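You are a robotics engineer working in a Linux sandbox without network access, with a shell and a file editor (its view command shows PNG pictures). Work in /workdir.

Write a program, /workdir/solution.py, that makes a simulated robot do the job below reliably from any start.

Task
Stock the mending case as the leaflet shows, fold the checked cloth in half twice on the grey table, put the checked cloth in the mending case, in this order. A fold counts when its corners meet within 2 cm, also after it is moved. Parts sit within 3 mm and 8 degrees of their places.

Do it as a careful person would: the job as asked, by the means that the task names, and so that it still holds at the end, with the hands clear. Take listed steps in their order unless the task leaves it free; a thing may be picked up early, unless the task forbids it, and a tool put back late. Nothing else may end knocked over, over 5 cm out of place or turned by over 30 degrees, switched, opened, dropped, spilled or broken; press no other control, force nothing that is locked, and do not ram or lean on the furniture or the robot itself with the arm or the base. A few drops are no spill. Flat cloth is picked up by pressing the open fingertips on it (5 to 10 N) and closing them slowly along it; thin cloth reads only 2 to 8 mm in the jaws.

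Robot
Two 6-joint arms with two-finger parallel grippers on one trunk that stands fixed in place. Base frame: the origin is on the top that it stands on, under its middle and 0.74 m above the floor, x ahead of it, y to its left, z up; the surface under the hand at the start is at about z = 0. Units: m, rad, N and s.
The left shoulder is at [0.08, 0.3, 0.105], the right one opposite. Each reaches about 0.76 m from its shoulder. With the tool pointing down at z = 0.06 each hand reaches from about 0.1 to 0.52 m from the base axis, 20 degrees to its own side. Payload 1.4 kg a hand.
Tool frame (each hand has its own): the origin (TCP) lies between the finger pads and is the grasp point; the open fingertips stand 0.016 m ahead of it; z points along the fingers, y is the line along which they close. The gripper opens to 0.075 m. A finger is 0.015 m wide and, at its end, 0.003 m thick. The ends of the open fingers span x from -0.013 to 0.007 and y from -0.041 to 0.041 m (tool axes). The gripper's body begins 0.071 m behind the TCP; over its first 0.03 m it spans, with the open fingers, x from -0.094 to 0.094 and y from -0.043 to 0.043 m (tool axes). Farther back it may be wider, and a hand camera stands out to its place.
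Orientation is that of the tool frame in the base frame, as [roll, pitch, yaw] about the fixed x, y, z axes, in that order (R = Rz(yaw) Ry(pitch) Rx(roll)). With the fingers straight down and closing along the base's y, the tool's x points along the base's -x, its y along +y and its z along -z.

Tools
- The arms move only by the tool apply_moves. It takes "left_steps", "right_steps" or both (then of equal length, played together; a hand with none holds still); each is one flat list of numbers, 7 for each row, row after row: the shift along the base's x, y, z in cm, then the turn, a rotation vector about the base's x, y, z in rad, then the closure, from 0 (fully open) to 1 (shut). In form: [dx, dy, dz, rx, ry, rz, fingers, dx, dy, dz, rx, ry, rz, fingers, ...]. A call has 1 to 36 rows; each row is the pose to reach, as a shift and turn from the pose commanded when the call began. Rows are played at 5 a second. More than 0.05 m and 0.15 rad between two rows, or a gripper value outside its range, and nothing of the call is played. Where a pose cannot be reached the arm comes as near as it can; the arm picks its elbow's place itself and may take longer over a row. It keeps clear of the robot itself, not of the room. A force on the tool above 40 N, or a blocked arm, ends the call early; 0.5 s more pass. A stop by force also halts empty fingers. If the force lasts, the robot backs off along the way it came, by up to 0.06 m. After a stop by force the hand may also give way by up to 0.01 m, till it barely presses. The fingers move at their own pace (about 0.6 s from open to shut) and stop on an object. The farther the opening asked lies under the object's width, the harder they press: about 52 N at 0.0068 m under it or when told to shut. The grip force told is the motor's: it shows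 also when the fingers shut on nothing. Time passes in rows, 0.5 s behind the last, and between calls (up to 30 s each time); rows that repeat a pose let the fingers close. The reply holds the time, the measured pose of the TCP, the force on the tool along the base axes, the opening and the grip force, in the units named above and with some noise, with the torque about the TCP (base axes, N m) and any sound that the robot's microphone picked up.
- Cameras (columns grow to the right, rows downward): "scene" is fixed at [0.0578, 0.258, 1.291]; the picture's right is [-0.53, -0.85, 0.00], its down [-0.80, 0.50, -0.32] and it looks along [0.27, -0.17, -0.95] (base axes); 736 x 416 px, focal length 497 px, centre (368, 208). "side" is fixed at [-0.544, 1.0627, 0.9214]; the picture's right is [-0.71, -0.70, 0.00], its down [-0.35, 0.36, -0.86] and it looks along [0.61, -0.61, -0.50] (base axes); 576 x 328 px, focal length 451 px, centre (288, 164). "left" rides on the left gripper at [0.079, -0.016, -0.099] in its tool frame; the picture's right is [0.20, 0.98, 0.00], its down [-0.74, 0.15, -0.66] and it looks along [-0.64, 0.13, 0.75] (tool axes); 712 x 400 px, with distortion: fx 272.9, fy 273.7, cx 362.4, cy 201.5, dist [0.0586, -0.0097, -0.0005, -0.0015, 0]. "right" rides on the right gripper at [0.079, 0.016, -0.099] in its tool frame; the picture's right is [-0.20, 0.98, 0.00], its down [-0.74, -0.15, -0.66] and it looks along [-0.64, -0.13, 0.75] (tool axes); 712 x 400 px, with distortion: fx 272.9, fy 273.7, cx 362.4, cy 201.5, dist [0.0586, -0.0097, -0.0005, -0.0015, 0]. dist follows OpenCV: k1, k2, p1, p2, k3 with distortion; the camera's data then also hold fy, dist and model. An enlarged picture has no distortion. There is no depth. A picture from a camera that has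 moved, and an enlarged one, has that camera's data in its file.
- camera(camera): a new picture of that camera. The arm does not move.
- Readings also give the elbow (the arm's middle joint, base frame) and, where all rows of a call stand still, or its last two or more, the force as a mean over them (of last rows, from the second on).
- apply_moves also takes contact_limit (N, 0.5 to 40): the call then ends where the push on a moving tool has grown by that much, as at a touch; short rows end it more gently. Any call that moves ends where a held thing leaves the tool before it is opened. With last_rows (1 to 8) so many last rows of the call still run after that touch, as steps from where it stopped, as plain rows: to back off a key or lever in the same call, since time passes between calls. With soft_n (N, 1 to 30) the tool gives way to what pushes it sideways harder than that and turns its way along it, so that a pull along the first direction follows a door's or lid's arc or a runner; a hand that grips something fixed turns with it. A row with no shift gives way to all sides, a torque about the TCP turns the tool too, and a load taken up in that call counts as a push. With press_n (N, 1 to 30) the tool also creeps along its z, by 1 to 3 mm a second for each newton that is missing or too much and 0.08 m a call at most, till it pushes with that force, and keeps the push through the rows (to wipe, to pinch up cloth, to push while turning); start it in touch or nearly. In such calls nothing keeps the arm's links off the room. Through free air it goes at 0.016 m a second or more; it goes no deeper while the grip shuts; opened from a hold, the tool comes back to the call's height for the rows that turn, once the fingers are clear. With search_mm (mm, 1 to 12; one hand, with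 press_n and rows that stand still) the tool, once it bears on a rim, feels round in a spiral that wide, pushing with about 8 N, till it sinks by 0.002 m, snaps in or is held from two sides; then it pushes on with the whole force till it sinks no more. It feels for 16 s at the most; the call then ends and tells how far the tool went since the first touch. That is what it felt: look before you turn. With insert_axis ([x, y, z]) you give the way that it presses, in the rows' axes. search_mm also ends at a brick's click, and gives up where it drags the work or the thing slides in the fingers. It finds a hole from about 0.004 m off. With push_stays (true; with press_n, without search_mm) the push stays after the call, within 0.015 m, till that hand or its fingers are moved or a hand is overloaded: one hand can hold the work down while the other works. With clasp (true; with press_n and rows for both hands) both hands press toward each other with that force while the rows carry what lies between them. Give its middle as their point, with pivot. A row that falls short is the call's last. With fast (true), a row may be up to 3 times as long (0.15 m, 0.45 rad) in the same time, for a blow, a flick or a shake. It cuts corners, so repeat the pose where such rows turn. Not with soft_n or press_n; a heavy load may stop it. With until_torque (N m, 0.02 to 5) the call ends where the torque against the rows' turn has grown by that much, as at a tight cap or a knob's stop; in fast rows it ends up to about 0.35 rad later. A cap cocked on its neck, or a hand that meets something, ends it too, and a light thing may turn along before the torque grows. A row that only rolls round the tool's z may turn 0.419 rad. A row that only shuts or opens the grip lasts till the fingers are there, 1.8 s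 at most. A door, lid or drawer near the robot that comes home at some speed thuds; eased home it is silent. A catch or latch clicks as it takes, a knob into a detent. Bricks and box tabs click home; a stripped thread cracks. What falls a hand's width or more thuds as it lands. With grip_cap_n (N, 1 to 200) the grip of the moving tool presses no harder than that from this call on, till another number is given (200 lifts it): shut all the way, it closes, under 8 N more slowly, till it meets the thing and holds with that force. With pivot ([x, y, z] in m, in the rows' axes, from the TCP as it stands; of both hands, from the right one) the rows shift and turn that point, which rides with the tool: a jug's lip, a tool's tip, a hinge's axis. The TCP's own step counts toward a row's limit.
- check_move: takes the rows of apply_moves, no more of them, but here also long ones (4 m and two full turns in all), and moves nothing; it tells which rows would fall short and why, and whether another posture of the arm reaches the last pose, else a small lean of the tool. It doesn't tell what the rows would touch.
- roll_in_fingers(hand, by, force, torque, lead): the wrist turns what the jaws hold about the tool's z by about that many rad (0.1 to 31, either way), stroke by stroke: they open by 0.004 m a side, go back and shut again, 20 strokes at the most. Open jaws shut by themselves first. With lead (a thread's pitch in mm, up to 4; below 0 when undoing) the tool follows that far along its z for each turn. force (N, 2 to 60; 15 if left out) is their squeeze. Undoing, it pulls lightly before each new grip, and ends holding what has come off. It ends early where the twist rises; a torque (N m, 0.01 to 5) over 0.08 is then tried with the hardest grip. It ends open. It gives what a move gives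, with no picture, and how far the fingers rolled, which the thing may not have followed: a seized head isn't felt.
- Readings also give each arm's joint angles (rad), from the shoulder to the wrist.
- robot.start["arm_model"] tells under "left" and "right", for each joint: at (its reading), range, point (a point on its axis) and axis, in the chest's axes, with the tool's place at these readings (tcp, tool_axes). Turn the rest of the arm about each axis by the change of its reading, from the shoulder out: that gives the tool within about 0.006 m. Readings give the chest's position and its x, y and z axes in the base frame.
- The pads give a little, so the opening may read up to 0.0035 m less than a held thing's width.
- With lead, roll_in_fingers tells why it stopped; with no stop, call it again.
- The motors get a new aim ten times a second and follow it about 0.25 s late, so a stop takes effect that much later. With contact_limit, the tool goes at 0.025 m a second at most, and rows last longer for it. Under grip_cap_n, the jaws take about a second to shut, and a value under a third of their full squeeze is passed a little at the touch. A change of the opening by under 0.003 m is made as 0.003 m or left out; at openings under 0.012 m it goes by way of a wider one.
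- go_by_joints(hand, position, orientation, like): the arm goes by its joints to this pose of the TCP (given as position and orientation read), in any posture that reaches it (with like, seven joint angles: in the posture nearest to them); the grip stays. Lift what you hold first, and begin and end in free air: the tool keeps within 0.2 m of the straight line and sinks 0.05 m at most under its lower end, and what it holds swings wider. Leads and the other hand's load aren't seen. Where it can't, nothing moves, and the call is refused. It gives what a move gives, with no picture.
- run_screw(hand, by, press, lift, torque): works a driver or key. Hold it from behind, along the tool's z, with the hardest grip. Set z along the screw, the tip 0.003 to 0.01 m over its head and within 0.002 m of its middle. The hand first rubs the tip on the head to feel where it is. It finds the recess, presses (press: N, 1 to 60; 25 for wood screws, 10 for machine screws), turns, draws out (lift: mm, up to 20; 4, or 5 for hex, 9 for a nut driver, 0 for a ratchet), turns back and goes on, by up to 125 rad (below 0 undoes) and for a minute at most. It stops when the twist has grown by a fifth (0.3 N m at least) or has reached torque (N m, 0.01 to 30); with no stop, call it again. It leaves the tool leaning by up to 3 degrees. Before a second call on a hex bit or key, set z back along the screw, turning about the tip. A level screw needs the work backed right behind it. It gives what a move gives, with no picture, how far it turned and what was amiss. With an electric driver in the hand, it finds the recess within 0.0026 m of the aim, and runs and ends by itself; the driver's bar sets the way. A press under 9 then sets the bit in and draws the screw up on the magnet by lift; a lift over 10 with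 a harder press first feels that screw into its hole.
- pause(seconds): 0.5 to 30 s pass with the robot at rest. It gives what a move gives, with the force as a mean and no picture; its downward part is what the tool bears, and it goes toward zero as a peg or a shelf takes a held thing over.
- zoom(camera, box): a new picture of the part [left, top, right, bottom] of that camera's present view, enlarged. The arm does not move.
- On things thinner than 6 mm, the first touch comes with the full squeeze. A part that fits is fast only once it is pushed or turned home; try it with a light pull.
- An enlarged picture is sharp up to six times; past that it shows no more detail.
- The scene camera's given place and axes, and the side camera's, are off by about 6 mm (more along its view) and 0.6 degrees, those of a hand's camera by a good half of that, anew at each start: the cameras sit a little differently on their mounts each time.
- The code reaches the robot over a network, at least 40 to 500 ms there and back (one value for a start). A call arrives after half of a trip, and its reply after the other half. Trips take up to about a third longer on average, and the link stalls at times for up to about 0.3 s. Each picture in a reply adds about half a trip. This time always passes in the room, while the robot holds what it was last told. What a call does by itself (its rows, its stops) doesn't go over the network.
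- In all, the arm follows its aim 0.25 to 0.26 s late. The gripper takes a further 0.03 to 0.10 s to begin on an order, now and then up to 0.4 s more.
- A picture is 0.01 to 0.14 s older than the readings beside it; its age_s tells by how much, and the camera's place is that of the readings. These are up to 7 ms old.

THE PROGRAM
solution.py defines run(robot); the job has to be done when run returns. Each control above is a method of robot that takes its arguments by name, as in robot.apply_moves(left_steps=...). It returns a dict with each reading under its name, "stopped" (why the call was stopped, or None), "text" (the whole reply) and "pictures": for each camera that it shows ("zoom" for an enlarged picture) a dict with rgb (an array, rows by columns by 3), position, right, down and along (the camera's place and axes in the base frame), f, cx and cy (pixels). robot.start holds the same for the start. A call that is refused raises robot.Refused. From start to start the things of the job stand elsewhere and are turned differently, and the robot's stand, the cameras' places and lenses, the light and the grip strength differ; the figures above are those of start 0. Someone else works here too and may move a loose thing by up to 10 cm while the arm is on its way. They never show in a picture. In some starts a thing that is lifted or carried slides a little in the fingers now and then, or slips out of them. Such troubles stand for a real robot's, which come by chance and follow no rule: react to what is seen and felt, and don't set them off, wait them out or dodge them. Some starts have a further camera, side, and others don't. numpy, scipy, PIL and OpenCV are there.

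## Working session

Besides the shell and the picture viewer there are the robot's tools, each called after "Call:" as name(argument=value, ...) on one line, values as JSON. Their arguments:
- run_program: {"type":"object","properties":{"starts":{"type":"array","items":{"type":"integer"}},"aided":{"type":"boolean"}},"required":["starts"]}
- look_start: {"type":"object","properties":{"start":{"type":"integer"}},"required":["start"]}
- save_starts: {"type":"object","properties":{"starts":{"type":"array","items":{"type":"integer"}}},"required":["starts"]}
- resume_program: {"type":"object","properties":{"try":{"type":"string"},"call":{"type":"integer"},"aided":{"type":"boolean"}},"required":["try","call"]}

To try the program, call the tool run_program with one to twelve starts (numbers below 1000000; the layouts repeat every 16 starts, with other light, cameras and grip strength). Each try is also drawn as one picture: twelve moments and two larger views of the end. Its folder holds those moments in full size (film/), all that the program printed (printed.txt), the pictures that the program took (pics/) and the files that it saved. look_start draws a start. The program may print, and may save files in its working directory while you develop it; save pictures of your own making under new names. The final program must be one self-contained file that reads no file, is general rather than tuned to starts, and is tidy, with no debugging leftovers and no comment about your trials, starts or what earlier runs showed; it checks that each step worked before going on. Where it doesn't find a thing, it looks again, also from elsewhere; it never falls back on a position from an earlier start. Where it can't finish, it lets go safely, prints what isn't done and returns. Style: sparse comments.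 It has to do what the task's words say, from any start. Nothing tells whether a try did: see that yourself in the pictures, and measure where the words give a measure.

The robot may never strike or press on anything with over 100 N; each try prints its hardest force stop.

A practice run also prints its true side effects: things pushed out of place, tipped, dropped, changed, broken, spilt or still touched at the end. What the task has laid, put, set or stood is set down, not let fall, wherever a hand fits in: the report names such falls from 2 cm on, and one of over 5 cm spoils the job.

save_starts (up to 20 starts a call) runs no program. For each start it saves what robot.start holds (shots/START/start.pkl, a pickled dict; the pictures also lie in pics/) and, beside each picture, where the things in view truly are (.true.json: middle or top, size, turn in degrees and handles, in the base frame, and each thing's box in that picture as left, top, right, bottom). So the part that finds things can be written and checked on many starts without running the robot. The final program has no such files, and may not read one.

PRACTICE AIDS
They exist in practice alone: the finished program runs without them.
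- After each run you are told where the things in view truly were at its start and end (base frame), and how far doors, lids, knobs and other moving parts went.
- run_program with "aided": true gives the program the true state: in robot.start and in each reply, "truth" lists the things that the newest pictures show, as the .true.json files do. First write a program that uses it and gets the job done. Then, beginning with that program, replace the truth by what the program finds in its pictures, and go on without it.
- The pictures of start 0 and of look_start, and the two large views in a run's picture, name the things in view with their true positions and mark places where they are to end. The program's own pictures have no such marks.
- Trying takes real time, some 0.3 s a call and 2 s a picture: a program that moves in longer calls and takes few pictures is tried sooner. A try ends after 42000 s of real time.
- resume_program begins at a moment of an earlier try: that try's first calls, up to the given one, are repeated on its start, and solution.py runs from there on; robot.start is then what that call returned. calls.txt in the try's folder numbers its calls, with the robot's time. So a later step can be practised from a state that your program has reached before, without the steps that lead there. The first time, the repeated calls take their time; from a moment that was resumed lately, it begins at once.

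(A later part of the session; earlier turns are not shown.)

Call:
run_program(starts=[1,2,5,6,9,12,14], aided=true)

```text
start 1: the program ran to its end; ended at 75 s after 69 calls; force stops 0; side effects: none; picture: runs/010_start1/film.png
truly, at the start (base frame, m): cotton spool middle [0.13, -0.549, 0.017], turned 121.0 degrees; cotton spool middle [0.202, -0.575, 0.017], turned -163.0 degrees; cotton spool middle [0.37, -0.457, 0.017], turned -91.0 degrees; cotton spool middle [0.022, -0.419, 0.017], turned 75.0 degrees; cotton spool middle [0.473, -0.537, 0.017], turned 107.0 degrees; pin pot middle [0.28, -0.479, 0.013], turned 41.0 degrees; thimble middle [0.557, -0.437, 0.011], turned 62.0 degrees; needle tube middle [0.431, -0.588, 0.031], turned 64.0 degrees; tape measure middle [0.617, -0.387, 0.008], turned 70.0 degrees; checked cloth middle [0.334, 0.078, 0.001], its own corners [[0.124, 0.201, 0.002], [0.21, -0.121, 0.001], [0.533, -0.041, 0.001], [0.446, 0.281, 0.001]], 100% lying open; grey table top [0.298, -0.07, 0.0], turned -90.0 degrees; mending case top [0.391, -0.292, 0.005], turned -90.0 degrees; mending case middle [0.348, -0.292, 0.017], turned -90.0 degrees; mending kit leaflet middle [0.614, 0.014, 0.143], turned -91.0 degrees
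truly, at the end (base frame, m): cotton spool middle [0.13, -0.549, 0.017], turned 121.0 degrees; cotton spool middle [0.202, -0.575, 0.017], turned -163.0 degrees; cotton spool middle [0.37, -0.457, 0.017], turned -91.0 degrees; cotton spool middle [0.022, -0.419, 0.017], turned 75.0 degrees; cotton spool middle [0.473, -0.537, 0.017], turned 107.0 degrees; pin pot middle [0.28, -0.479, 0.013], turned 41.0 degrees; thimble middle [0.557, -0.437, 0.011], turned 62.0 degrees; needle tube middle [0.431, -0.588, 0.031], turned 64.0 degrees; tape measure middle [0.617, -0.387, 0.008], turned 70.0 degrees; checked cloth middle [0.334, 0.078, 0.001], its own corners [[0.124, 0.201, 0.002], [0.21, -0.121, 0.001], [0.533, -0.041, 0.001], [0.446, 0.281, 0.001]], 100% lying open; grey table top [0.298, -0.07, 0.0], turned -90.0 degrees; mending case top [0.391, -0.292, 0.005], turned -90.0 degrees; mending case middle [0.348, -0.292, 0.017], turned -90.0 degrees; mending kit leaflet middle [0.614, 0.014, 0.143], turned -91.0 degrees

start 2: the program ran to its end; ended at 80 s after 69 calls; force stops 0; side effects: none; picture: runs/010_start2/film.png
truly, at the start (base frame, m): cotton spool middle [0.306, -0.59, 0.017], turned 42.0 degrees; cotton spool middle [0.118, -0.582, 0.017], turned -128.0 degrees; cotton spool middle [0.396, -0.587, 0.017], turned -150.0 degrees; cotton spool middle [-0.015, -0.398, 0.017], turned 23.0 degrees; cotton spool middle [0.114, -0.524, 0.017], turned 66.0 degrees; pin pot middle [0.403, -0.642, 0.013], turned 72.0 degrees; thimble middle [0.24, -0.616, 0.011], turned 137.0 degrees; needle tube middle [0.537, -0.478, 0.031], turned -17.0 degrees; tape measure middle [0.127, -0.659, 0.008], turned 171.0 degrees; checked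 cloth middle [0.277, -0.04, 0.001], its own corners [[0.059, 0.07, 0.002], [0.166, -0.246, 0.001], [0.483, -0.146, 0.001], [0.377, 0.17, 0.001]], 100% lying open; grey table top [0.298, -0.17, 0.0], turned -90.0 degrees; mending case top [0.391, -0.392, 0.005], turned -90.0 degrees; mending case middle [0.348, -0.392, 0.017], turned -90.0 degrees; mending kit leaflet middle [0.613, -0.023, 0.143], turned -88.0 degrees
truly, at the end (base frame, m): cotton spool middle [0.306, -0.59, 0.017], turned 42.0 degrees; cotton spool middle [0.118, -0.582, 0.017], turned -128.0 degrees; cotton spool middle [0.396, -0.587, 0.017], turned -150.0 degrees; cotton spool middle [-0.015, -0.398, 0.017], turned 23.0 degrees; cotton spool middle [0.114, -0.524, 0.017], turned 66.0 degrees; pin pot middle [0.403, -0.642, 0.013], turned 72.0 degrees; thimble middle [0.24, -0.616, 0.011], turned 137.0 degrees; needle tube middle [0.537, -0.478, 0.031], turned -17.0 degrees; tape measure middle [0.127, -0.659, 0.008], turned 171.0 degrees; checked cloth middle [0.277, -0.04, 0.001], its own corners [[0.059, 0.07, 0.002], [0.166, -0.246, 0.001], [0.483, -0.146, 0.001], [0.377, 0.17, 0.001]], 100% lying open; grey table top [0.298, -0.17, 0.0], turned -90.0 degrees; mending case top [0.391, -0.392, 0.005], turned -90.0 degrees; mending case middle [0.348, -0.392, 0.017], turned -90.0 degrees; mending kit leaflet middle [0.613, -0.023, 0.143], turned -88.0 degrees

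start 5: the program ran to its end; ended at 81 s after 66 calls; force stops 0; side effects: none; picture: runs/010_start5/film.png
truly, at the start (base frame, m): cotton spool middle [0.391, -0.34, 0.017], turned 119.0 degrees; cotton spool middle [0.42, -0.41, 0.017], turned 96.0 degrees; cotton spool middle [0.271, -0.38, 0.017], turned 52.0 degrees; cotton spool middle [0.318, -0.478, 0.017], turned -21.0 degrees; cotton spool middle [0.153, -0.262, 0.017], turned 86.0 degrees; pin pot middle [0.335, -0.321, 0.013], turned 126.0 degrees; thimble middle [0.583, -0.333, 0.011], turned 71.0 degrees; needle tube middle [0.445, -0.316, 0.031], turned 153.0 degrees; tape measure middle [0.223, -0.44, 0.008], turned 131.0 degrees; checked cloth middle [0.365, 0.21, 0.001], its own corners [[0.146, 0.317, 0.002], [0.257, 0.003, 0.001], [0.572, 0.107, 0.001], [0.461, 0.422, 0.001]], 100% lying open; grey table top [0.348, 0.08, 0.0], turned -90.0 degrees; mending case top [0.441, -0.142, 0.005], turned -90.0 degrees; mending case middle [0.398, -0.142, 0.017], turned -90.0 degrees; mending kit leaflet middle [0.662, 0.301, 0.143], turned -94.0 degrees
truly, at the end (base frame, m): cotton spool middle [0.391, -0.34, 0.017], turned 119.0 degrees; cotton spool middle [0.42, -0.41, 0.017], turned 96.0 degrees; cotton spool middle [0.271, -0.38, 0.017], turned 52.0 degrees; cotton spool middle [0.318, -0.478, 0.017], turned -21.0 degrees; cotton spool middle [0.153, -0.262, 0.017], turned 86.0 degrees; pin pot middle [0.335, -0.321, 0.013], turned 126.0 degrees; thimble middle [0.583, -0.333, 0.011], turned 71.0 degrees; needle tube middle [0.445, -0.316, 0.031], turned 153.0 degrees; tape measure middle [0.223, -0.44, 0.008], turned 131.0 degrees; checked cloth middle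 [0.365, 0.21, 0.001], its own corners [[0.146, 0.317, 0.002], [0.257, 0.003, 0.001], [0.572, 0.107, 0.001], [0.461, 0.422, 0.001]], 100% lying open; grey table top [0.348, 0.08, 0.0], turned -90.0 degrees; mending case top [0.441, -0.142, 0.005], turned -90.0 degrees; mending case middle [0.398, -0.142, 0.017], turned -90.0 degrees; mending kit leaflet middle [0.662, 0.301, 0.143], turned -94.0 degrees

start 6: the program ran to its end; ended at 72 s after 66 calls; force stops 0; side effects: none; picture: runs/010_start6/film.png
truly, at the start (base frame, m): cotton spool middle [0.381, -0.362, 0.017], turned -148.0 degrees; cotton spool middle [0.199, -0.219, 0.017], turned 176.0 degrees; cotton spool middle [0.358, -0.48, 0.017], turned -150.0 degrees; cotton spool middle [0.137, -0.377, 0.017], turned 28.0 degrees; cotton spool middle [0.444, -0.449, 0.017], turned 179.0 degrees; pin pot middle [0.237, -0.303, 0.013], turned 19.0 degrees; thimble middle [0.129, -0.243, 0.011], turned -41.0 degrees; needle tube middle [0.496, -0.3, 0.031], turned -67.0 degrees; tape measure middle [0.555, -0.318, 0.008], turned -37.0 degrees; checked cloth middle [0.4, 0.235, 0.001], its own corners [[0.222, 0.401, 0.002], [0.237, 0.067, 0.001], [0.569, 0.076, 0.001], [0.554, 0.409, 0.001]], 100% lying open; grey table top [0.348, 0.08, 0.0], turned -90.0 degrees; mending case top [0.441, -0.142, 0.005], turned -90.0 degrees; mending case middle [0.398, -0.142, 0.017], turned -90.0 degrees; mending kit leaflet middle [0.666, 0.253, 0.143], turned -89.0 degrees
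truly, at the end (base frame, m): cotton spool middle [0.381, -0.362, 0.017], turned -148.0 degrees; cotton spool middle [0.199, -0.219, 0.017], turned 176.0 degrees; cotton spool middle [0.358, -0.48, 0.017], turned -150.0 degrees; cotton spool middle [0.137, -0.377, 0.017], turned 28.0 degrees; cotton spool middle [0.444, -0.449, 0.017], turned 179.0 degrees; pin pot middle [0.237, -0.303, 0.013], turned 19.0 degrees; thimble middle [0.129, -0.243, 0.011], turned -41.0 degrees; needle tube middle [0.496, -0.3, 0.031], turned -67.0 degrees; tape measure middle [0.555, -0.318, 0.008], turned -37.0 degrees; checked cloth middle [0.4, 0.235, 0.001], its own corners [[0.222, 0.401, 0.002], [0.237, 0.067, 0.001], [0.569, 0.076, 0.001], [0.554, 0.409, 0.001]], 100% lying open; grey table top [0.348, 0.08, 0.0], turned -90.0 degrees; mending case top [0.441, -0.142, 0.005], turned -90.0 degrees; mending case middle [0.398, -0.142, 0.017], turned -90.0 degrees; mending kit leaflet middle [0.666, 0.253, 0.143], turned -89.0 degrees

start 9: the program ran to its end; ended at 84 s after 63 calls; force stops 0; side effects: none; picture: runs/010_start9/film.png
truly, at the start (base frame, m): cotton spool middle [0.367, -0.557, 0.017], turned -92.0 degrees; cotton spool middle [0.422, -0.606, 0.017], turned 103.0 degrees; cotton spool middle [0.454, -0.67, 0.017], turned 170.0 degrees; cotton spool middle [0.14, -0.508, 0.017], turned 2.0 degrees; cotton spool middle [0.188, -0.489, 0.017], turned 12.0 degrees; pin pot middle [0.661, -0.443, 0.013], turned 84.0 degrees; thimble middle [0.395, -0.515, 0.011], turned 91.0 degrees; needle tube middle [0.45, -0.559, 0.031], turned -173.0 degrees; tape measure middle [0.298, -0.525, 0.008], turned -175.0 degrees; checked cloth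 middle [0.336, 0.042, 0.001], its own corners [[0.105, 0.118, 0.002], [0.256, -0.179, 0.001], [0.555, -0.034, 0.001], [0.404, 0.264, 0.001]], 100% lying open; grey table top [0.348, -0.12, 0.0], turned -90.0 degrees; mending case top [0.441, -0.342, 0.005], turned -90.0 degrees; mending kit leaflet middle [0.66, 0.069, 0.143], turned -92.0 degrees; mending case middle [0.398, -0.342, 0.017], turned -90.0 degrees
truly, at the end (base frame, m): cotton spool middle [0.367, -0.557, 0.017], turned -92.0 degrees; cotton spool middle [0.422, -0.606, 0.017], turned 103.0 degrees; cotton spool middle [0.454, -0.67, 0.017], turned 170.0 degrees; cotton spool middle [0.14, -0.508, 0.017], turned 2.0 degrees; cotton spool middle [0.188, -0.489, 0.017], turned 12.0 degrees; pin pot middle [0.661, -0.443, 0.013], turned 84.0 degrees; thimble middle [0.395, -0.515, 0.011], turned 91.0 degrees; needle tube middle [0.45, -0.559, 0.031], turned -173.0 degrees; tape measure middle [0.298, -0.525, 0.008], turned -175.0 degrees; checked cloth middle [0.336, 0.042, 0.001], its own corners [[0.105, 0.118, 0.002], [0.256, -0.179, 0.001], [0.555, -0.034, 0.001], [0.404, 0.264, 0.001]], 100% lying open; grey table top [0.348, -0.12, 0.0], turned -90.0 degrees; mending case top [0.441, -0.342, 0.005], turned -90.0 degrees; mending case middle [0.398, -0.342, 0.017], turned -90.0 degrees; mending kit leaflet middle [0.66, 0.069, 0.143], turned -92.0 degrees

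start 12: the program ran to its end; ended at 97 s after 72 calls; force stops 0; side effects: none; picture: runs/010_start12/film.png
truly, at the start (base frame, m): cotton spool middle [0.262, -0.296, 0.017], turned -46.0 degrees; cotton spool middle [0.373, -0.397, 0.017], turned -142.0 degrees; cotton spool middle [0.131, -0.433, 0.017], turned -128.0 degrees; cotton spool middle [0.579, -0.356, 0.017], turned -25.0 degrees; cotton spool middle [0.436, -0.303, 0.017], turned 135.0 degrees; pin pot middle [0.485, -0.388, 0.013], turned 57.0 degrees; thimble middle [0.306, -0.489, 0.011], turned -143.0 degrees; needle tube middle [0.636, -0.378, 0.031], turned 104.0 degrees; tape measure middle [0.141, -0.214, 0.008], turned 153.0 degrees; checked cloth middle [0.353, 0.18, 0.001], its own corners [[0.157, 0.325, 0.002], [0.21, -0.005, 0.001], [0.539, 0.041, 0.001], [0.487, 0.37, 0.001]], 100% lying open; grey table top [0.348, 0.08, 0.0], turned -90.0 degrees; mending case top [0.441, -0.142, 0.005], turned -90.0 degrees; mending case middle [0.398, -0.142, 0.017], turned -90.0 degrees; mending kit leaflet middle [0.664, 0.196, 0.143], turned -93.0 degrees
truly, at the end (base frame, m): cotton spool middle [0.262, -0.296, 0.017], turned -46.0 degrees; cotton spool middle [0.373, -0.397, 0.017], turned -142.0 degrees; cotton spool middle [0.131, -0.433, 0.017], turned -128.0 degrees; cotton spool middle [0.579, -0.356, 0.017], turned -25.0 degrees; cotton spool middle [0.436, -0.303, 0.017], turned 135.0 degrees; pin pot middle [0.485, -0.388, 0.013], turned 57.0 degrees; thimble middle [0.306, -0.489, 0.011], turned -143.0 degrees; needle tube middle [0.636, -0.378, 0.031], turned 104.0 degrees; tape measure middle [0.141, -0.214, 0.008], turned 153.0 degrees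; checked cloth middle [0.353, 0.18, 0.001], its own corners [[0.157, 0.325, 0.002], [0.21, -0.005, 0.001], [0.539, 0.041, 0.001], [0.487, 0.37, 0.001]], 100% lying open; grey table top [0.348, 0.08, 0.0], turned -90.0 degrees; mending case top [0.441, -0.142, 0.005], turned -90.0 degrees; mending kit leaflet middle [0.664, 0.196, 0.143], turned -93.0 degrees; mending case middle [0.398, -0.142, 0.017], turned -90.0 degrees

start 14: the program ran to its end; ended at 73 s after 66 calls; force stops 0; side effects: none; picture: runs/010_start14/film.png
truly, at the start (base frame, m): cotton spool middle [0.465, -0.314, 0.017], turned 29.0 degrees; cotton spool middle [0.592, -0.308, 0.017], turned -33.0 degrees; cotton spool middle [0.27, -0.454, 0.017], turned 60.0 degrees; cotton spool middle [0.146, -0.342, 0.017], turned 137.0 degrees; cotton spool middle [0.273, -0.372, 0.017], turned 65.0 degrees; pin pot middle [0.342, -0.43, 0.013], turned 57.0 degrees; thimble middle [0.162, -0.124, 0.011], turned 9.0 degrees; needle tube middle [0.473, -0.396, 0.031], turned -18.0 degrees; tape measure middle [0.331, -0.327, 0.008], turned -177.0 degrees; checked cloth middle [0.369, 0.211, 0.001], its own corners [[0.194, 0.38, 0.002], [0.203, 0.046, 0.001], [0.536, 0.049, 0.001], [0.526, 0.383, 0.001]], 100% lying open; grey table top [0.348, 0.08, 0.0], turned -90.0 degrees; mending case top [0.441, -0.142, 0.005], turned -90.0 degrees; mending case middle [0.398, -0.142, 0.017], turned -90.0 degrees; mending kit leaflet middle [0.674, 0.284, 0.143], turned -91.0 degrees
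truly, at the end (base frame, m): cotton spool middle [0.465, -0.314, 0.017], turned 29.0 degrees; cotton spool middle [0.592, -0.308, 0.017], turned -33.0 degrees; cotton spool middle [0.27, -0.454, 0.017], turned 60.0 degrees; cotton spool middle [0.146, -0.342, 0.017], turned 137.0 degrees; cotton spool middle [0.273, -0.372, 0.017], turned 65.0 degrees; pin pot middle [0.342, -0.43, 0.013], turned 57.0 degrees; thimble middle [0.162, -0.124, 0.011], turned 9.0 degrees; needle tube middle [0.473, -0.396, 0.031], turned -18.0 degrees; tape measure middle [0.331, -0.327, 0.008], turned -177.0 degrees; checked cloth middle [0.369, 0.211, 0.001], its own corners [[0.194, 0.38, 0.002], [0.203, 0.046, 0.001], [0.536, 0.049, 0.001], [0.526, 0.383, 0.001]], 100% lying open; grey table top [0.348, 0.08, 0.0], turned -90.0 degrees; mending case top [0.441, -0.142, 0.005], turned -90.0 degrees; mending case middle [0.398, -0.142, 0.017], turned -90.0 degrees; mending kit leaflet middle [0.674, 0.284, 0.143], turned -91.0 degrees
```

```bash
cd /workdir; for d in runs/010_*; do echo $d; grep calibrated $d/log.txt | tail -1 | cut -c1-200; grep -E "s  case \[|mending case|check|REFUS" $d/log.txt | grep -v checked| cut -c1-250; done
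```

```text
runs/010_start1
37 50s  calibrated right [ 10.5  -8.5  25.6 -40.8  39.6   7.8   4.1  -0.6  -2.5   0.2   1.5   0.6   1.1  -8.2  -0.4] rms [2.4 4.9 1.3 2.8 7.1 2.6]
37 50s  mending case [0.391, -0.292, 0.005]
37 50s  mending case [0.348, -0.292, 0.017]
37 50s  case [ 0.3525 -0.2934  0.    ] [0.     0.     0.0037]
runs/010_start12
37 55s  calibrated right [  4.9   0.2   0.4 -63.7   3.    8.8  -2.3   0.5  -3.2  -2.1  -5.    0.1  20.4  -0.3   1.8] rms [2.8 2.5 2.6 2.5 4.5 4.1]
37 55s  mending case [0.441, -0.142, 0.005]
37 55s  mending case [0.398, -0.142, 0.017]
37 55s  case [ 0.4134 -0.1396  0.    ] [0.     0.     0.0044]
runs/010_start14
37 50s  calibrated right [-10.1  -0.2   3.1  -5.  -24.6  31.7   4.4  -0.3  -3.4  -0.5   2.2   1.4   6.6   2.5   2.1] rms [2.5 1.8 2.  4.  1.6 2.5]
37 50s  mending case [0.441, -0.142, 0.005]
37 50s  mending case [0.398, -0.142, 0.017]
37 50s  case [ 0.3996 -0.1397  0.    ] [ 0.      0.     -0.0016]
runs/010_start2
37 52s  calibrated right [  3.3  -3.6  -2.6 -54.1 -44.9 -46.8   1.9   0.5  -2.9   1.7  -6.6  -1.6   3.6 -19.3   1.6] rms [2.8 1.7 1.  3.3 3.3 1.9]
37 52s  mending case [0.391, -0.392, 0.005]
37 52s  mending case [0.348, -0.392, 0.017]
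37 52s  case [ 0.3628 -0.3871  0.    ] [0.     0.     0.0156]
runs/010_start5
37 53s  calibrated right [  8.9  -0.4  13.    2.3  36.6  32.8   1.9   1.4  -2.   -4.3  -1.6   0.8 -13.7  -4.5  -2.4] rms [2.6 2.  2.4 3.  4.3 3.2]
37 53s  mending case [0.441, -0.142, 0.005]
37 53s  mending case [0.398, -0.142, 0.017]
37 53s  case [ 0.3953 -0.1424  0.    ] [0.     0.     0.0011]
runs/010_start6
37 47s  calibrated right [-10.9   4.9   5.9  11.4  -5.2  71.1   2.2  -2.1   0.3   0.3   0.7   2.5   8.5   0.2   3. ] rms [23.  37.5 27.7 13.8 21.8 12.5]
37 47s  mending case [0.441, -0.142, 0.005]
37 47s  mending case [0.398, -0.142, 0.017]
37 47s  case [ 0.3955 -0.1409  0.    ] [ 0.      0.     -0.0073]
runs/010_start9
37 58s  calibrated right [  6.1  -3.8  12.8 -57.2  14.8  19.9  -4.5  -2.7   0.8   1.2  -4.1   1.3  17.9  -6.1  -0.3] rms [4.  1.9 1.7 2.7 5.4 2.4]
37 58s  mending case [0.441, -0.342, 0.005]
37 58s  mending case [0.398, -0.342, 0.017]
37 58s  case [ 0.4089 -0.3421  0.    ] [ 0.      0.     -0.0002]
```

```bash
cd /workdir && cat > t5.py <<'E'
from devlib import *
import devlib,os; devlib.VERB=0
if not os.path.exists('v/sight.pkl'):
  S={}
  for run in ['009_start0']+[os.path.basename(d) for d in sorted(glob.glob('runs/010_*'))]:
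    V=runviews(run); case=V[-1]['case']; s=[]
    for m in V:
        if m['camera']=='right' and m['focal']<300:
            v=load(m); v.frame=forward(ROOTS['right'],m['read']+backward(ROOTS['right'],V[-1]['tool'])-V[-1]['read'])@V[-1]['mount']
            l=fit_case(v,case,.006)
            if l is not None: s.append((m['read'],l,m['who'][-1]))
    S[run]=s
  pickle.dump(S,open('v/sight.pkl','wb'))
S=pickle.load(open('v/sight.pkl','rb'))
for run,s in S.items():
    s=[x for x in s if x[2]=='learn_room']
    case=truecase(int(run.split('start')[1])); R,C,_=map(np.array,zip(*s))
    print(run,len(s))
    for sig in ([.02,.02,1e-6,1e-6,1e-6,1e-6],[.02,.02,.02,1e-6,1e-6,1e-6],[.02,.02,.02,.03,.03,1e-6]):
        def f(u):
            miss=(backward(0*Z,inverse(pose(ROOTS['right']+u[12:15],rot(u[15:18])))@case@C@inverse(nudged(CAMERA,u[6:12])))-R-u[:6])/PLAY
            return np.r_[miss.ravel(),u/np.r_[[.03]*6,[.004]*3,[.006]*3,sig]]
        r=least_squares(f,np.zeros(18),x_scale=.01)
        print('  ',(r.x*1000).round().astype(int),(np.sqrt((r.fun[:-18].reshape(-1,6)**2).mean(0))*PLAY*1000).round(1),round(r.cost))
E
python3 t5.py
```

```text
009_start0 9
   [ -4  -1  -1 -36  -9 -14  -2  -4   1   7   7   0  -9   0   0   0   0   0] [2.4 1.5 1.7 3.8 2.2 2.7] 21
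   [ -4  -1  -1 -36  -9 -14  -2  -4   1   7   7   0  -9   0   0   0   0   0] [2.4 1.5 1.7 3.8 2.2 2.7] 21
   [ -6  -2   0 -37 -14 -15  -2  -4   1   7   7   0  -9  -1   0  -6  -1   0] [2.7 1.1 1.5 3.4 2.  1.8] 17
010_start1 9
   [  7  -9  24 -41  39   8   4   0  -3   0   4   1  -5   2   0   0   0   0] [3.  4.3 1.6 3.  7.3 3. ] 62
   [  8  -3  -4 -18  39   9   4   0  -1   1   1   1  -6   2  -5   0   0   0] [2.8 2.9 1.6 2.6 7.1 2.7] 39
   [ 10   9 -15  -6  39  11   5  -1   2   0   2   1  -5   2  -5   1 -16   0] [3.3 2.3 1.4 2.8 1.9 2.4] 25
010_start12 9
   [  1   0   1 -64   3   8  -2   1  -3  -2  -5   0 -16  -1   0   0   0   0] [2.9 2.6 2.5 2.5 4.5 4.2] 42
   [  1   0  12 -75   3   9  -2   1  -3  -2  -5   0 -16  -1   3   0   0   0] [2.6 2.6 2.3 2.5 4.5 4. ] 40
   [ -1   8  15 -75  -7   8  -2   1  -3  -2  -4   0 -15  -2   3  -4 -15   0] [1.9 0.9 0.9 3.  1.8 1.7] 12
010_start14 9
   [ -8   0   3  -5 -25  31   4   0  -3  -3   1   1  -1  -3   0   0   0   0] [2.5 1.8 2.  4.  1.6 2.5] 24
   [ -8   0   1  -2 -25  31   4   0  -3  -3   1   1  -1  -3  -1   0   0   0] [2.5 1.8 2.  4.  1.6 2.5] 24
   [-10  -1   4  -5 -35  31   4   0  -4  -2   1   2  -1  -4   0 -10  -3   0] [2.4 0.4 0.4 3.5 1.3 1. ] 9
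010_start2 9
   [-12  -4  -3 -54 -45 -47   2   1  -3   1  -5  -2 -13   0   0   0   0   0] [2.8 1.6 1.  3.3 3.3 1.9] 21
   [-12  -2 -13 -45 -45 -47   2   1  -2   1  -5  -2 -14   0  -2   0   0   0] [2.8 0.8 1.2 2.7 3.2 1.8] 17
   [-12  -1 -14 -43 -42 -47   2   1  -2   1  -5  -2 -13   0  -2   2  -3   0] [2.7 0.7 1.1 3.1 2.7 2. ] 15
010_start5 9
   [ 8  0 13  2 37 33  2  2 -2 -3 -3  1  3  1  0  0  0  0] [2.6 2.  2.3 3.  4.4 3.1] 31
   [ 7  0  2 12 37 33  2  2 -2 -3 -2  1  2  1 -2  0  0  0] [2.5 2.  2.3 2.6 4.3 3.3] 30
   [  6   5  -3  18  29  32   2   1  -1  -3  -1   1   3   0  -3  -3 -10   0] [2.9 0.8 1.2 3.1 1.9 2. ] 13
010_start6 9
   [-4  7  1 15 -8 67  2 -2  1  1  1  3  3 -4  0  0  0  0] [2.8 2.9 2.9 2.9 4.  2.1] 46
   [ -5   7 -10  26  -8  67   2  -2   1   1   1   3   3  -4  -2   0   0   0] [2.6 2.9 2.8 2.6 3.9 2.1] 45
   [ -6  11  -8  26 -17  65   2  -2   1   2   2   3   4  -5  -2  -6 -11   0] [2.7 1.8 1.5 2.5 2.3 1.1] 21
010_start9 9
   [  7  -3  12 -57  15  19  -4  -3   1   2  -4   1 -11   0   0   0   0   0] [4.  1.8 1.8 2.6 5.4 2.4] 31
   [  7  -3  11 -56  15  19  -4  -3   1   2  -4   1 -11   0   0   0   0   0] [3.9 1.8 1.8 2.6 5.4 2.3] 31
   [  7   3   8 -51  19  19  -4  -3   3   2  -3   1 -10   1   0   2 -10   0] [3.7 1.3 1.6 3.2 2.  2.1] 22
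```

```bash
cd /workdir && grep -h "case fit" runs/010_start6/log.txt | tr '\n' ';'; echo; grep -h "case fit" runs/010_start*/log.txt | awk '{print $5/$6}' | sort -n | head -5
python3 - <<'E'
p='/workdir/src/1_geometry.py'; s=open(p).read()
s=s.replace("ROOTS = {'left': np.array([.06, .3, .105]), 'right': np.array([.06, -.3, .105])}","ROOTS = {'left': pose([.06, .3, .105]), 'right': pose([.06, -.3, .105])}")
s=s.replace("upper = pose(root, turn(0, Z)) @","upper = root @ pose(0 * Z, turn(0, Z)) @")
s=s.replace("""    wrist = place(tool) + tool[..., :3, :3] @ WRIST - root
""","""    tool = inverse(root) @ tool
    wrist = place(tool) + tool[..., :3, :3] @ WRIST
""")
open(p,'w').write(s)
p='/workdir/src/3_room.py'; s=open(p).read()
s=s.replace("points - flat(root),","points - flat(place(root)),")
s=s.replace('''def self_clearance(root, frames, balls):''','''def self_clearance(side, joints, balls):''')
s=s.replace('''    shoulder = pose(root, rot(np.outer(heading(place(frames[0]) - root), Z)))
''','''    frames = links(ROOTS[side], joints)
    shoulder = ROOTS[side] @ pose(0 * Z, rot(np.outer(joints[:, 0], Z)))
''')
open(p,'w').write(s)
p='/workdir/src/5_robot.py'; s=open(p).read()
s=s.replace("self_clearance(self.root, frames, hand)","self_clearance(self.side, joints[reached], hand)")
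s=s.replace("outward = unit(flat(place(tool) - self.root))","outward = self.outward(place(tool))").replace("heading(target - self.root)","heading(self.outward(target))")
s=s.replace('''    def aim_for(self''','''    def outward(self, point):
        return unit(flat(point - place(self.root)))

    def aim_for(self''')
a=s.index("    def calibrate(");b=s.index("def paced(")
s=s[:a]+'''    def calibrate(self, sightings):
        """Fit joint offsets, camera mount and root to pairs of joint readings and camera frames."""
        readings, cameras = map(np.array, zip(*sightings))
        doubt = np.r_[[.04] * 6, [.004] * 3, [.006] * 3, .02, .02, .005, .012, .012, 1e-4]

        def model(unknown):
            return unknown[:6], nudged(self.given_mount, unknown[6:12]), nudged(ROOTS[self.side], unknown[12:])

        def misses(shares):
            offsets, mount, root = model(shares * doubt)
            miss = (backward(root, cameras @ inverse(mount)) - readings - offsets) / PLAY
            miss = np.nan_to_num(miss, nan=50)
            return np.r_[(miss / (1 + (norm(miss)[:, None] / 6) ** 2) ** .4).ravel(), shares]
        fit = least_squares(misses, np.zeros(18))
        self.offsets, self.mount, self.root = model(fit.x * doubt)
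        dev('calibrated', self.side, fit.x * doubt * 1000, 'rms', np.sqrt((fit.fun[:-18].reshape(-1, 6) ** 2).mean(0)) * PLAY * 1000, level=1 if len(sightings) > 8 else 2)  #D


'''+s[b:]
s=s.replace('''        room.case = pose(place(room.case), rot(heading(seen[:3, 0]) * Z))
    first_guess, sightings, postures = room.case, [], []
''','''        room.case = pose(place(room.case), rot(heading(seen[:3, 0]) * Z))
        overview.frame = rig.scene.frame = room.case @ from_scene
    find_furniture(overview)
    sightings, postures = [], []
''')
s=s.replace('''            sightings.append((arm.read_joints(), camera))
            room.case = arm.calibrate(sightings, first_guess, [.012, .012, .012])
''','''            sightings.append((arm.read_joints(), room.case @ camera))
            arm.calibrate(sightings)
''').replace("len(sightings) == 9","len(sightings) == 10")
s=s.replace('''    if from_scene is not None:
        overview.frame = rig.scene.frame = room.case @ from_scene
    find_furniture(overview)
''','') if s.endswith("find_furniture(overview)\n") else s
open(p,'w').write(s)
E
tail -32 src/5_robot.py
```

```text
10 8s     case fit 478 500;13 13s     case fit 302 525;16 16s     case fit 473 495;19 22s     case fit 472 501;22 25s     case fit 496 515;25 30s     case fit 471 477;28 34s     case fit 455 474;31 38s     case fit 418 437;34 41s     case fit 431 514;37 47s     case fit 455 461;
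0.575238
0.77821
0.838521
0.852427
0.858736
    find_furniture(rig.look())
    for sideways in (-.25, 0, -.45, .25):
        for each in rig.arms:
            each.stand_aside(grid(np.linspace(.18, .55, 8), sideways + span(.24, .04), [0]))
        overview = rig.look()
        room.case = find_case(overview)
        if room.case is not None:
            break
    else:
        raise Trouble('the mending case was not found')
    from_scene = fit_case(rig.look(apply(room.case, rectangle(-.05, .32, .14, 0))), room.case, .006)
    if from_scene is not None:
        seen = rig.scene.frame @ inverse(from_scene)
        room.case = pose(place(room.case), rot(heading(seen[:3, 0]) * Z))
        overview.frame = rig.scene.frame = room.case @ from_scene
    find_furniture(overview)
    sightings, postures = [], []
    for _ in range(20):
        tools = arm.viewpoints(apply(room.case, [.035, 0, BOARD]), (.19, .3), 600, .03)
        tools = tools[tools[:, 2, 3] > (.125 if len(sightings) < 3 else .105)]
        arm.go_to_any(varied(arm, tools, postures) if postures else tools[np.argsort(arm.effort(tools))])
        postures.append(arm.joints)
        view = arm.look()
        guess = find_case(view) if len(sightings) < 4 else room.case
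        camera = None if guess is None else fit_case(view, guess, .008)
        if camera is not None:
            sightings.append((arm.read_joints(), room.case @ camera))
            arm.calibrate(sightings)
        if len(sightings) == 10:
            break
    if len(sightings) < 5:
        raise Trouble('the right hand does not see the case well enough')
```

```bash
cd /workdir && sed -i 's/good > max(70, .4 \* shown)/good > max(70, .68 * shown)/' src/2_vision.py && cat > t6.py <<'E'
from devlib import *
import devlib,os; devlib.VERB=0
rng=np.random.default_rng(0); res=[]; ims=[]
for run in ['009_start0']+[os.path.basename(d) for d in sorted(glob.glob('runs/010_*'))]:
    V=runviews(run); case=V[-1]['case']; r=''
    for m in V:
        if m['camera']=='right' and m['who'][-1]=='learn_room':
            v=load(m); q=m['read']+backward(ROOTS['right'],V[-1]['tool'])-V[-1]['read']; v.frame=forward(ROOTS['right'],q)@V[-1]['mount']
            l=fit_case(v,case,.006)
            v.frame=forward(ROOTS['right'],q+rng.normal(0,1,6)*[.01,.01,.015,.045,.045,.05])@V[-1]['mount']
            c=find_case(v); l2=None if c is None else fit_case(v,c,.008)
            r+='N' if c is None else 'n' if l2 is None else '.' if norm(place(l2)-place(l))<.0015 else 'X'
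    print(run,r)
E
python3 t6.py
```

```text
009_start0 .........
010_start1 ..n......
010_start12 .........
010_start14 .........
010_start2 .........
010_start5 n.n......
010_start6 .........
010_start9 .........
```

```bash
cd /workdir && cat > t7.py <<'E'
from devlib import *
import devlib,os; devlib.VERB=0
S=pickle.load(open('v/sight.pkl','rb')); out={}
for run,s in S.items():
    i=int(run.split('start')[1]); case=truecase(i)
    a=Arm.__new__(Arm); a.side='right'; a.given_mount=CAMERA; a.calibrate([(q,case@l) for q,l,w in s if w=='learn_room'])
    V=runviews(run); sv=[m for m in V if m['camera']=='scene'][2]; sl=fit_case(load(sv),sv['case'],.006)
    V=[m for m in V if m['who'][-1]=='run']
    for m in V: m['frame']=case@sl if m['camera']=='scene' else forward(a.root,m['read']+a.offsets)@a.mount
    out[i]=V
pickle.dump(out,open('v/partviews.pkl','wb'))
E
python3 t7.py; cat > t8.py <<'E'
from devlib import *
import devlib,collections; devlib.VERB=0
out=pickle.load(open('v/partviews.pkl','rb')); ims=collections.defaultdict(list); F=[]
for i,V in out.items():
    P=trueparts(i); row=[]
    for m in V:
        if m['camera']=='right' and m['focal']>300:
            v=load(m); name=min(P,key=lambda n:norm(v.project(P[n]+.02*Z)-v.size/2))
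            v=v.reduced(2500/v.scale(P[name]))
            found=find_standing(v,name,P[name]+grid(span(.012,.003),span(.012,.003),[0]),3)
            if not found: row.append(name+' NONE'); p=Part(name,P[name]); f=p
            else:
                p=max(found,key=lambda p:p.merit); f=fit_part(v,p,np.array([100,100,1e4,1e3,1e3,1e3]))
                row.append(f"{name[:4]} {((f.foot-P[name])[:2]*1000).round().astype(int)} {p.merit:.2f} {f.merit:.2f}"); F.append((m,name,f.foot))
            v=load(m); pts,_,sh=f.outline(v.eye); im=dots(bgr(v),v.project(pts[sh]),r=1); c=v.project(f.middle); r=int(v.scale(f.middle)*(.024 if name!='needle tube' else .036))
            ims['spool' if name in THREADS else name].append(cv2.resize(cv2.getRectSubPix(im,(2*r,2*r),tuple(map(float,c))),(230,230),interpolation=cv2.INTER_AREA))
    print(i,' | '.join(row))
pickle.dump(F,open('v/partfits.pkl','wb'))
ims['spool']=ims['spool'][::4]
cv2.imwrite('v/a.png',np.vstack([np.hstack((l+[l[0]*0]*8)[:8]) for l in ims.values()]))
E
python3 t8.py
```

```text
0 pink [ 6 -5] 0.91 0.67 | oran [ 5 -6] 0.88 0.63 | grey [ 6 -4] 0.89 0.72 | teal [-1  0] 0.54 0.71 | pin  [-2  0] 0.87 0.78 | brow [2 0] 0.70 0.71 | need [2 0] 0.81 0.55 | thim [ 1 -6] 0.92 0.59 | tape [ 2 -7] 0.96 0.84
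1 pink [ 0 -4] 0.84 0.72 | oran [ 0 -6] 0.64 0.83 | teal [ 4 -4] 0.90 0.64 | pin  [ 2 -4] 0.83 0.74 | brow [-3 -3] 0.27 0.80 | grey [ 7 -2] 0.90 0.71 | need [ 5 -3] 0.74 0.49 | thim [7 0] 0.88 0.47 | tape [ 9 -2] 0.95 0.73
12 pink [ 1 -1] 0.76 0.64 | thim [1 0] 0.89 0.59 | oran [ 3 -3] 0.75 0.83 | teal [-1 -2] 0.82 0.80 | brow [ 6 -1] 0.88 0.84 | pin  [ 3 -2] 0.86 0.60 | grey [ 2 -1] 0.87 0.63 | need [ 7 -3] 0.76 0.38 | tape [-2 -1] 0.91 0.88
14 pink [2 0] 0.87 0.67 | pin  [ 2 -1] 0.22 0.42 | need [ 2 -1] 0.75 0.47 | oran [5 1] 0.88 0.79 | teal [-2 -4] 0.81 0.82 | grey [-1 -2] 0.83 0.79 | tape [-2 -2] 0.92 0.88 | brow [-2 -1] 0.52 0.80 | thim [0 3] 0.76 0.53
2 pink [ 0 -5] 0.83 0.69 | pin  [ 0 -5] 0.87 0.67 | thim [-1 -5] 0.85 0.74 | oran [-4 -2] 0.69 0.76 | grey [-2 -2] 0.88 0.76 | teal [ 4 -2] 0.91 0.62 | brow [-2  0] 0.28 0.76 | need [7 0] 0.52 0.45 | tape [-2 -4] 0.96 0.82
5 pink [ 3 -3] 0.90 0.63 | teal [ 2 -2] 0.55 0.52 | brow [ 3 -6] 0.89 0.63 | pin  [ 2 -2] 0.81 0.82 | need [ 3 -3] 0.77 0.45 | oran [ 6 -6] 0.88 0.83 | grey [-2  0] 0.56 0.73 | thim [ 6 -4] 0.92 0.56 | tape [-1 -3] 0.94 0.68
6 pink [5 0] 0.91 0.77 | teal [ 6 -2] 0.92 0.80 | oran [0 2] 0.75 0.61 | pin  [0 1] 0.34 0.86 | thimble NONE | brow [ 0 -3] 0.60 0.69 | grey [ 5 -8] 0.91 0.73 | need [ 5 -1] 0.79 0.47 | tape [ 7 -2] 0.34 0.52
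9 pink [ 0 -4] 0.89 0.68 | oran [ 1 -4] 0.84 0.65 | thim [ 0 -2] 0.89 0.56 | need [ 0 -3] 0.78 0.57 | tape [ 0 -2] 0.96 0.68 | teal [ 3 -6] 0.94 0.67 | brow [-1  0] 0.34 0.81 | grey [0 0] 0.49 0.64 | pin  [6 2] 0.84 0.63
```

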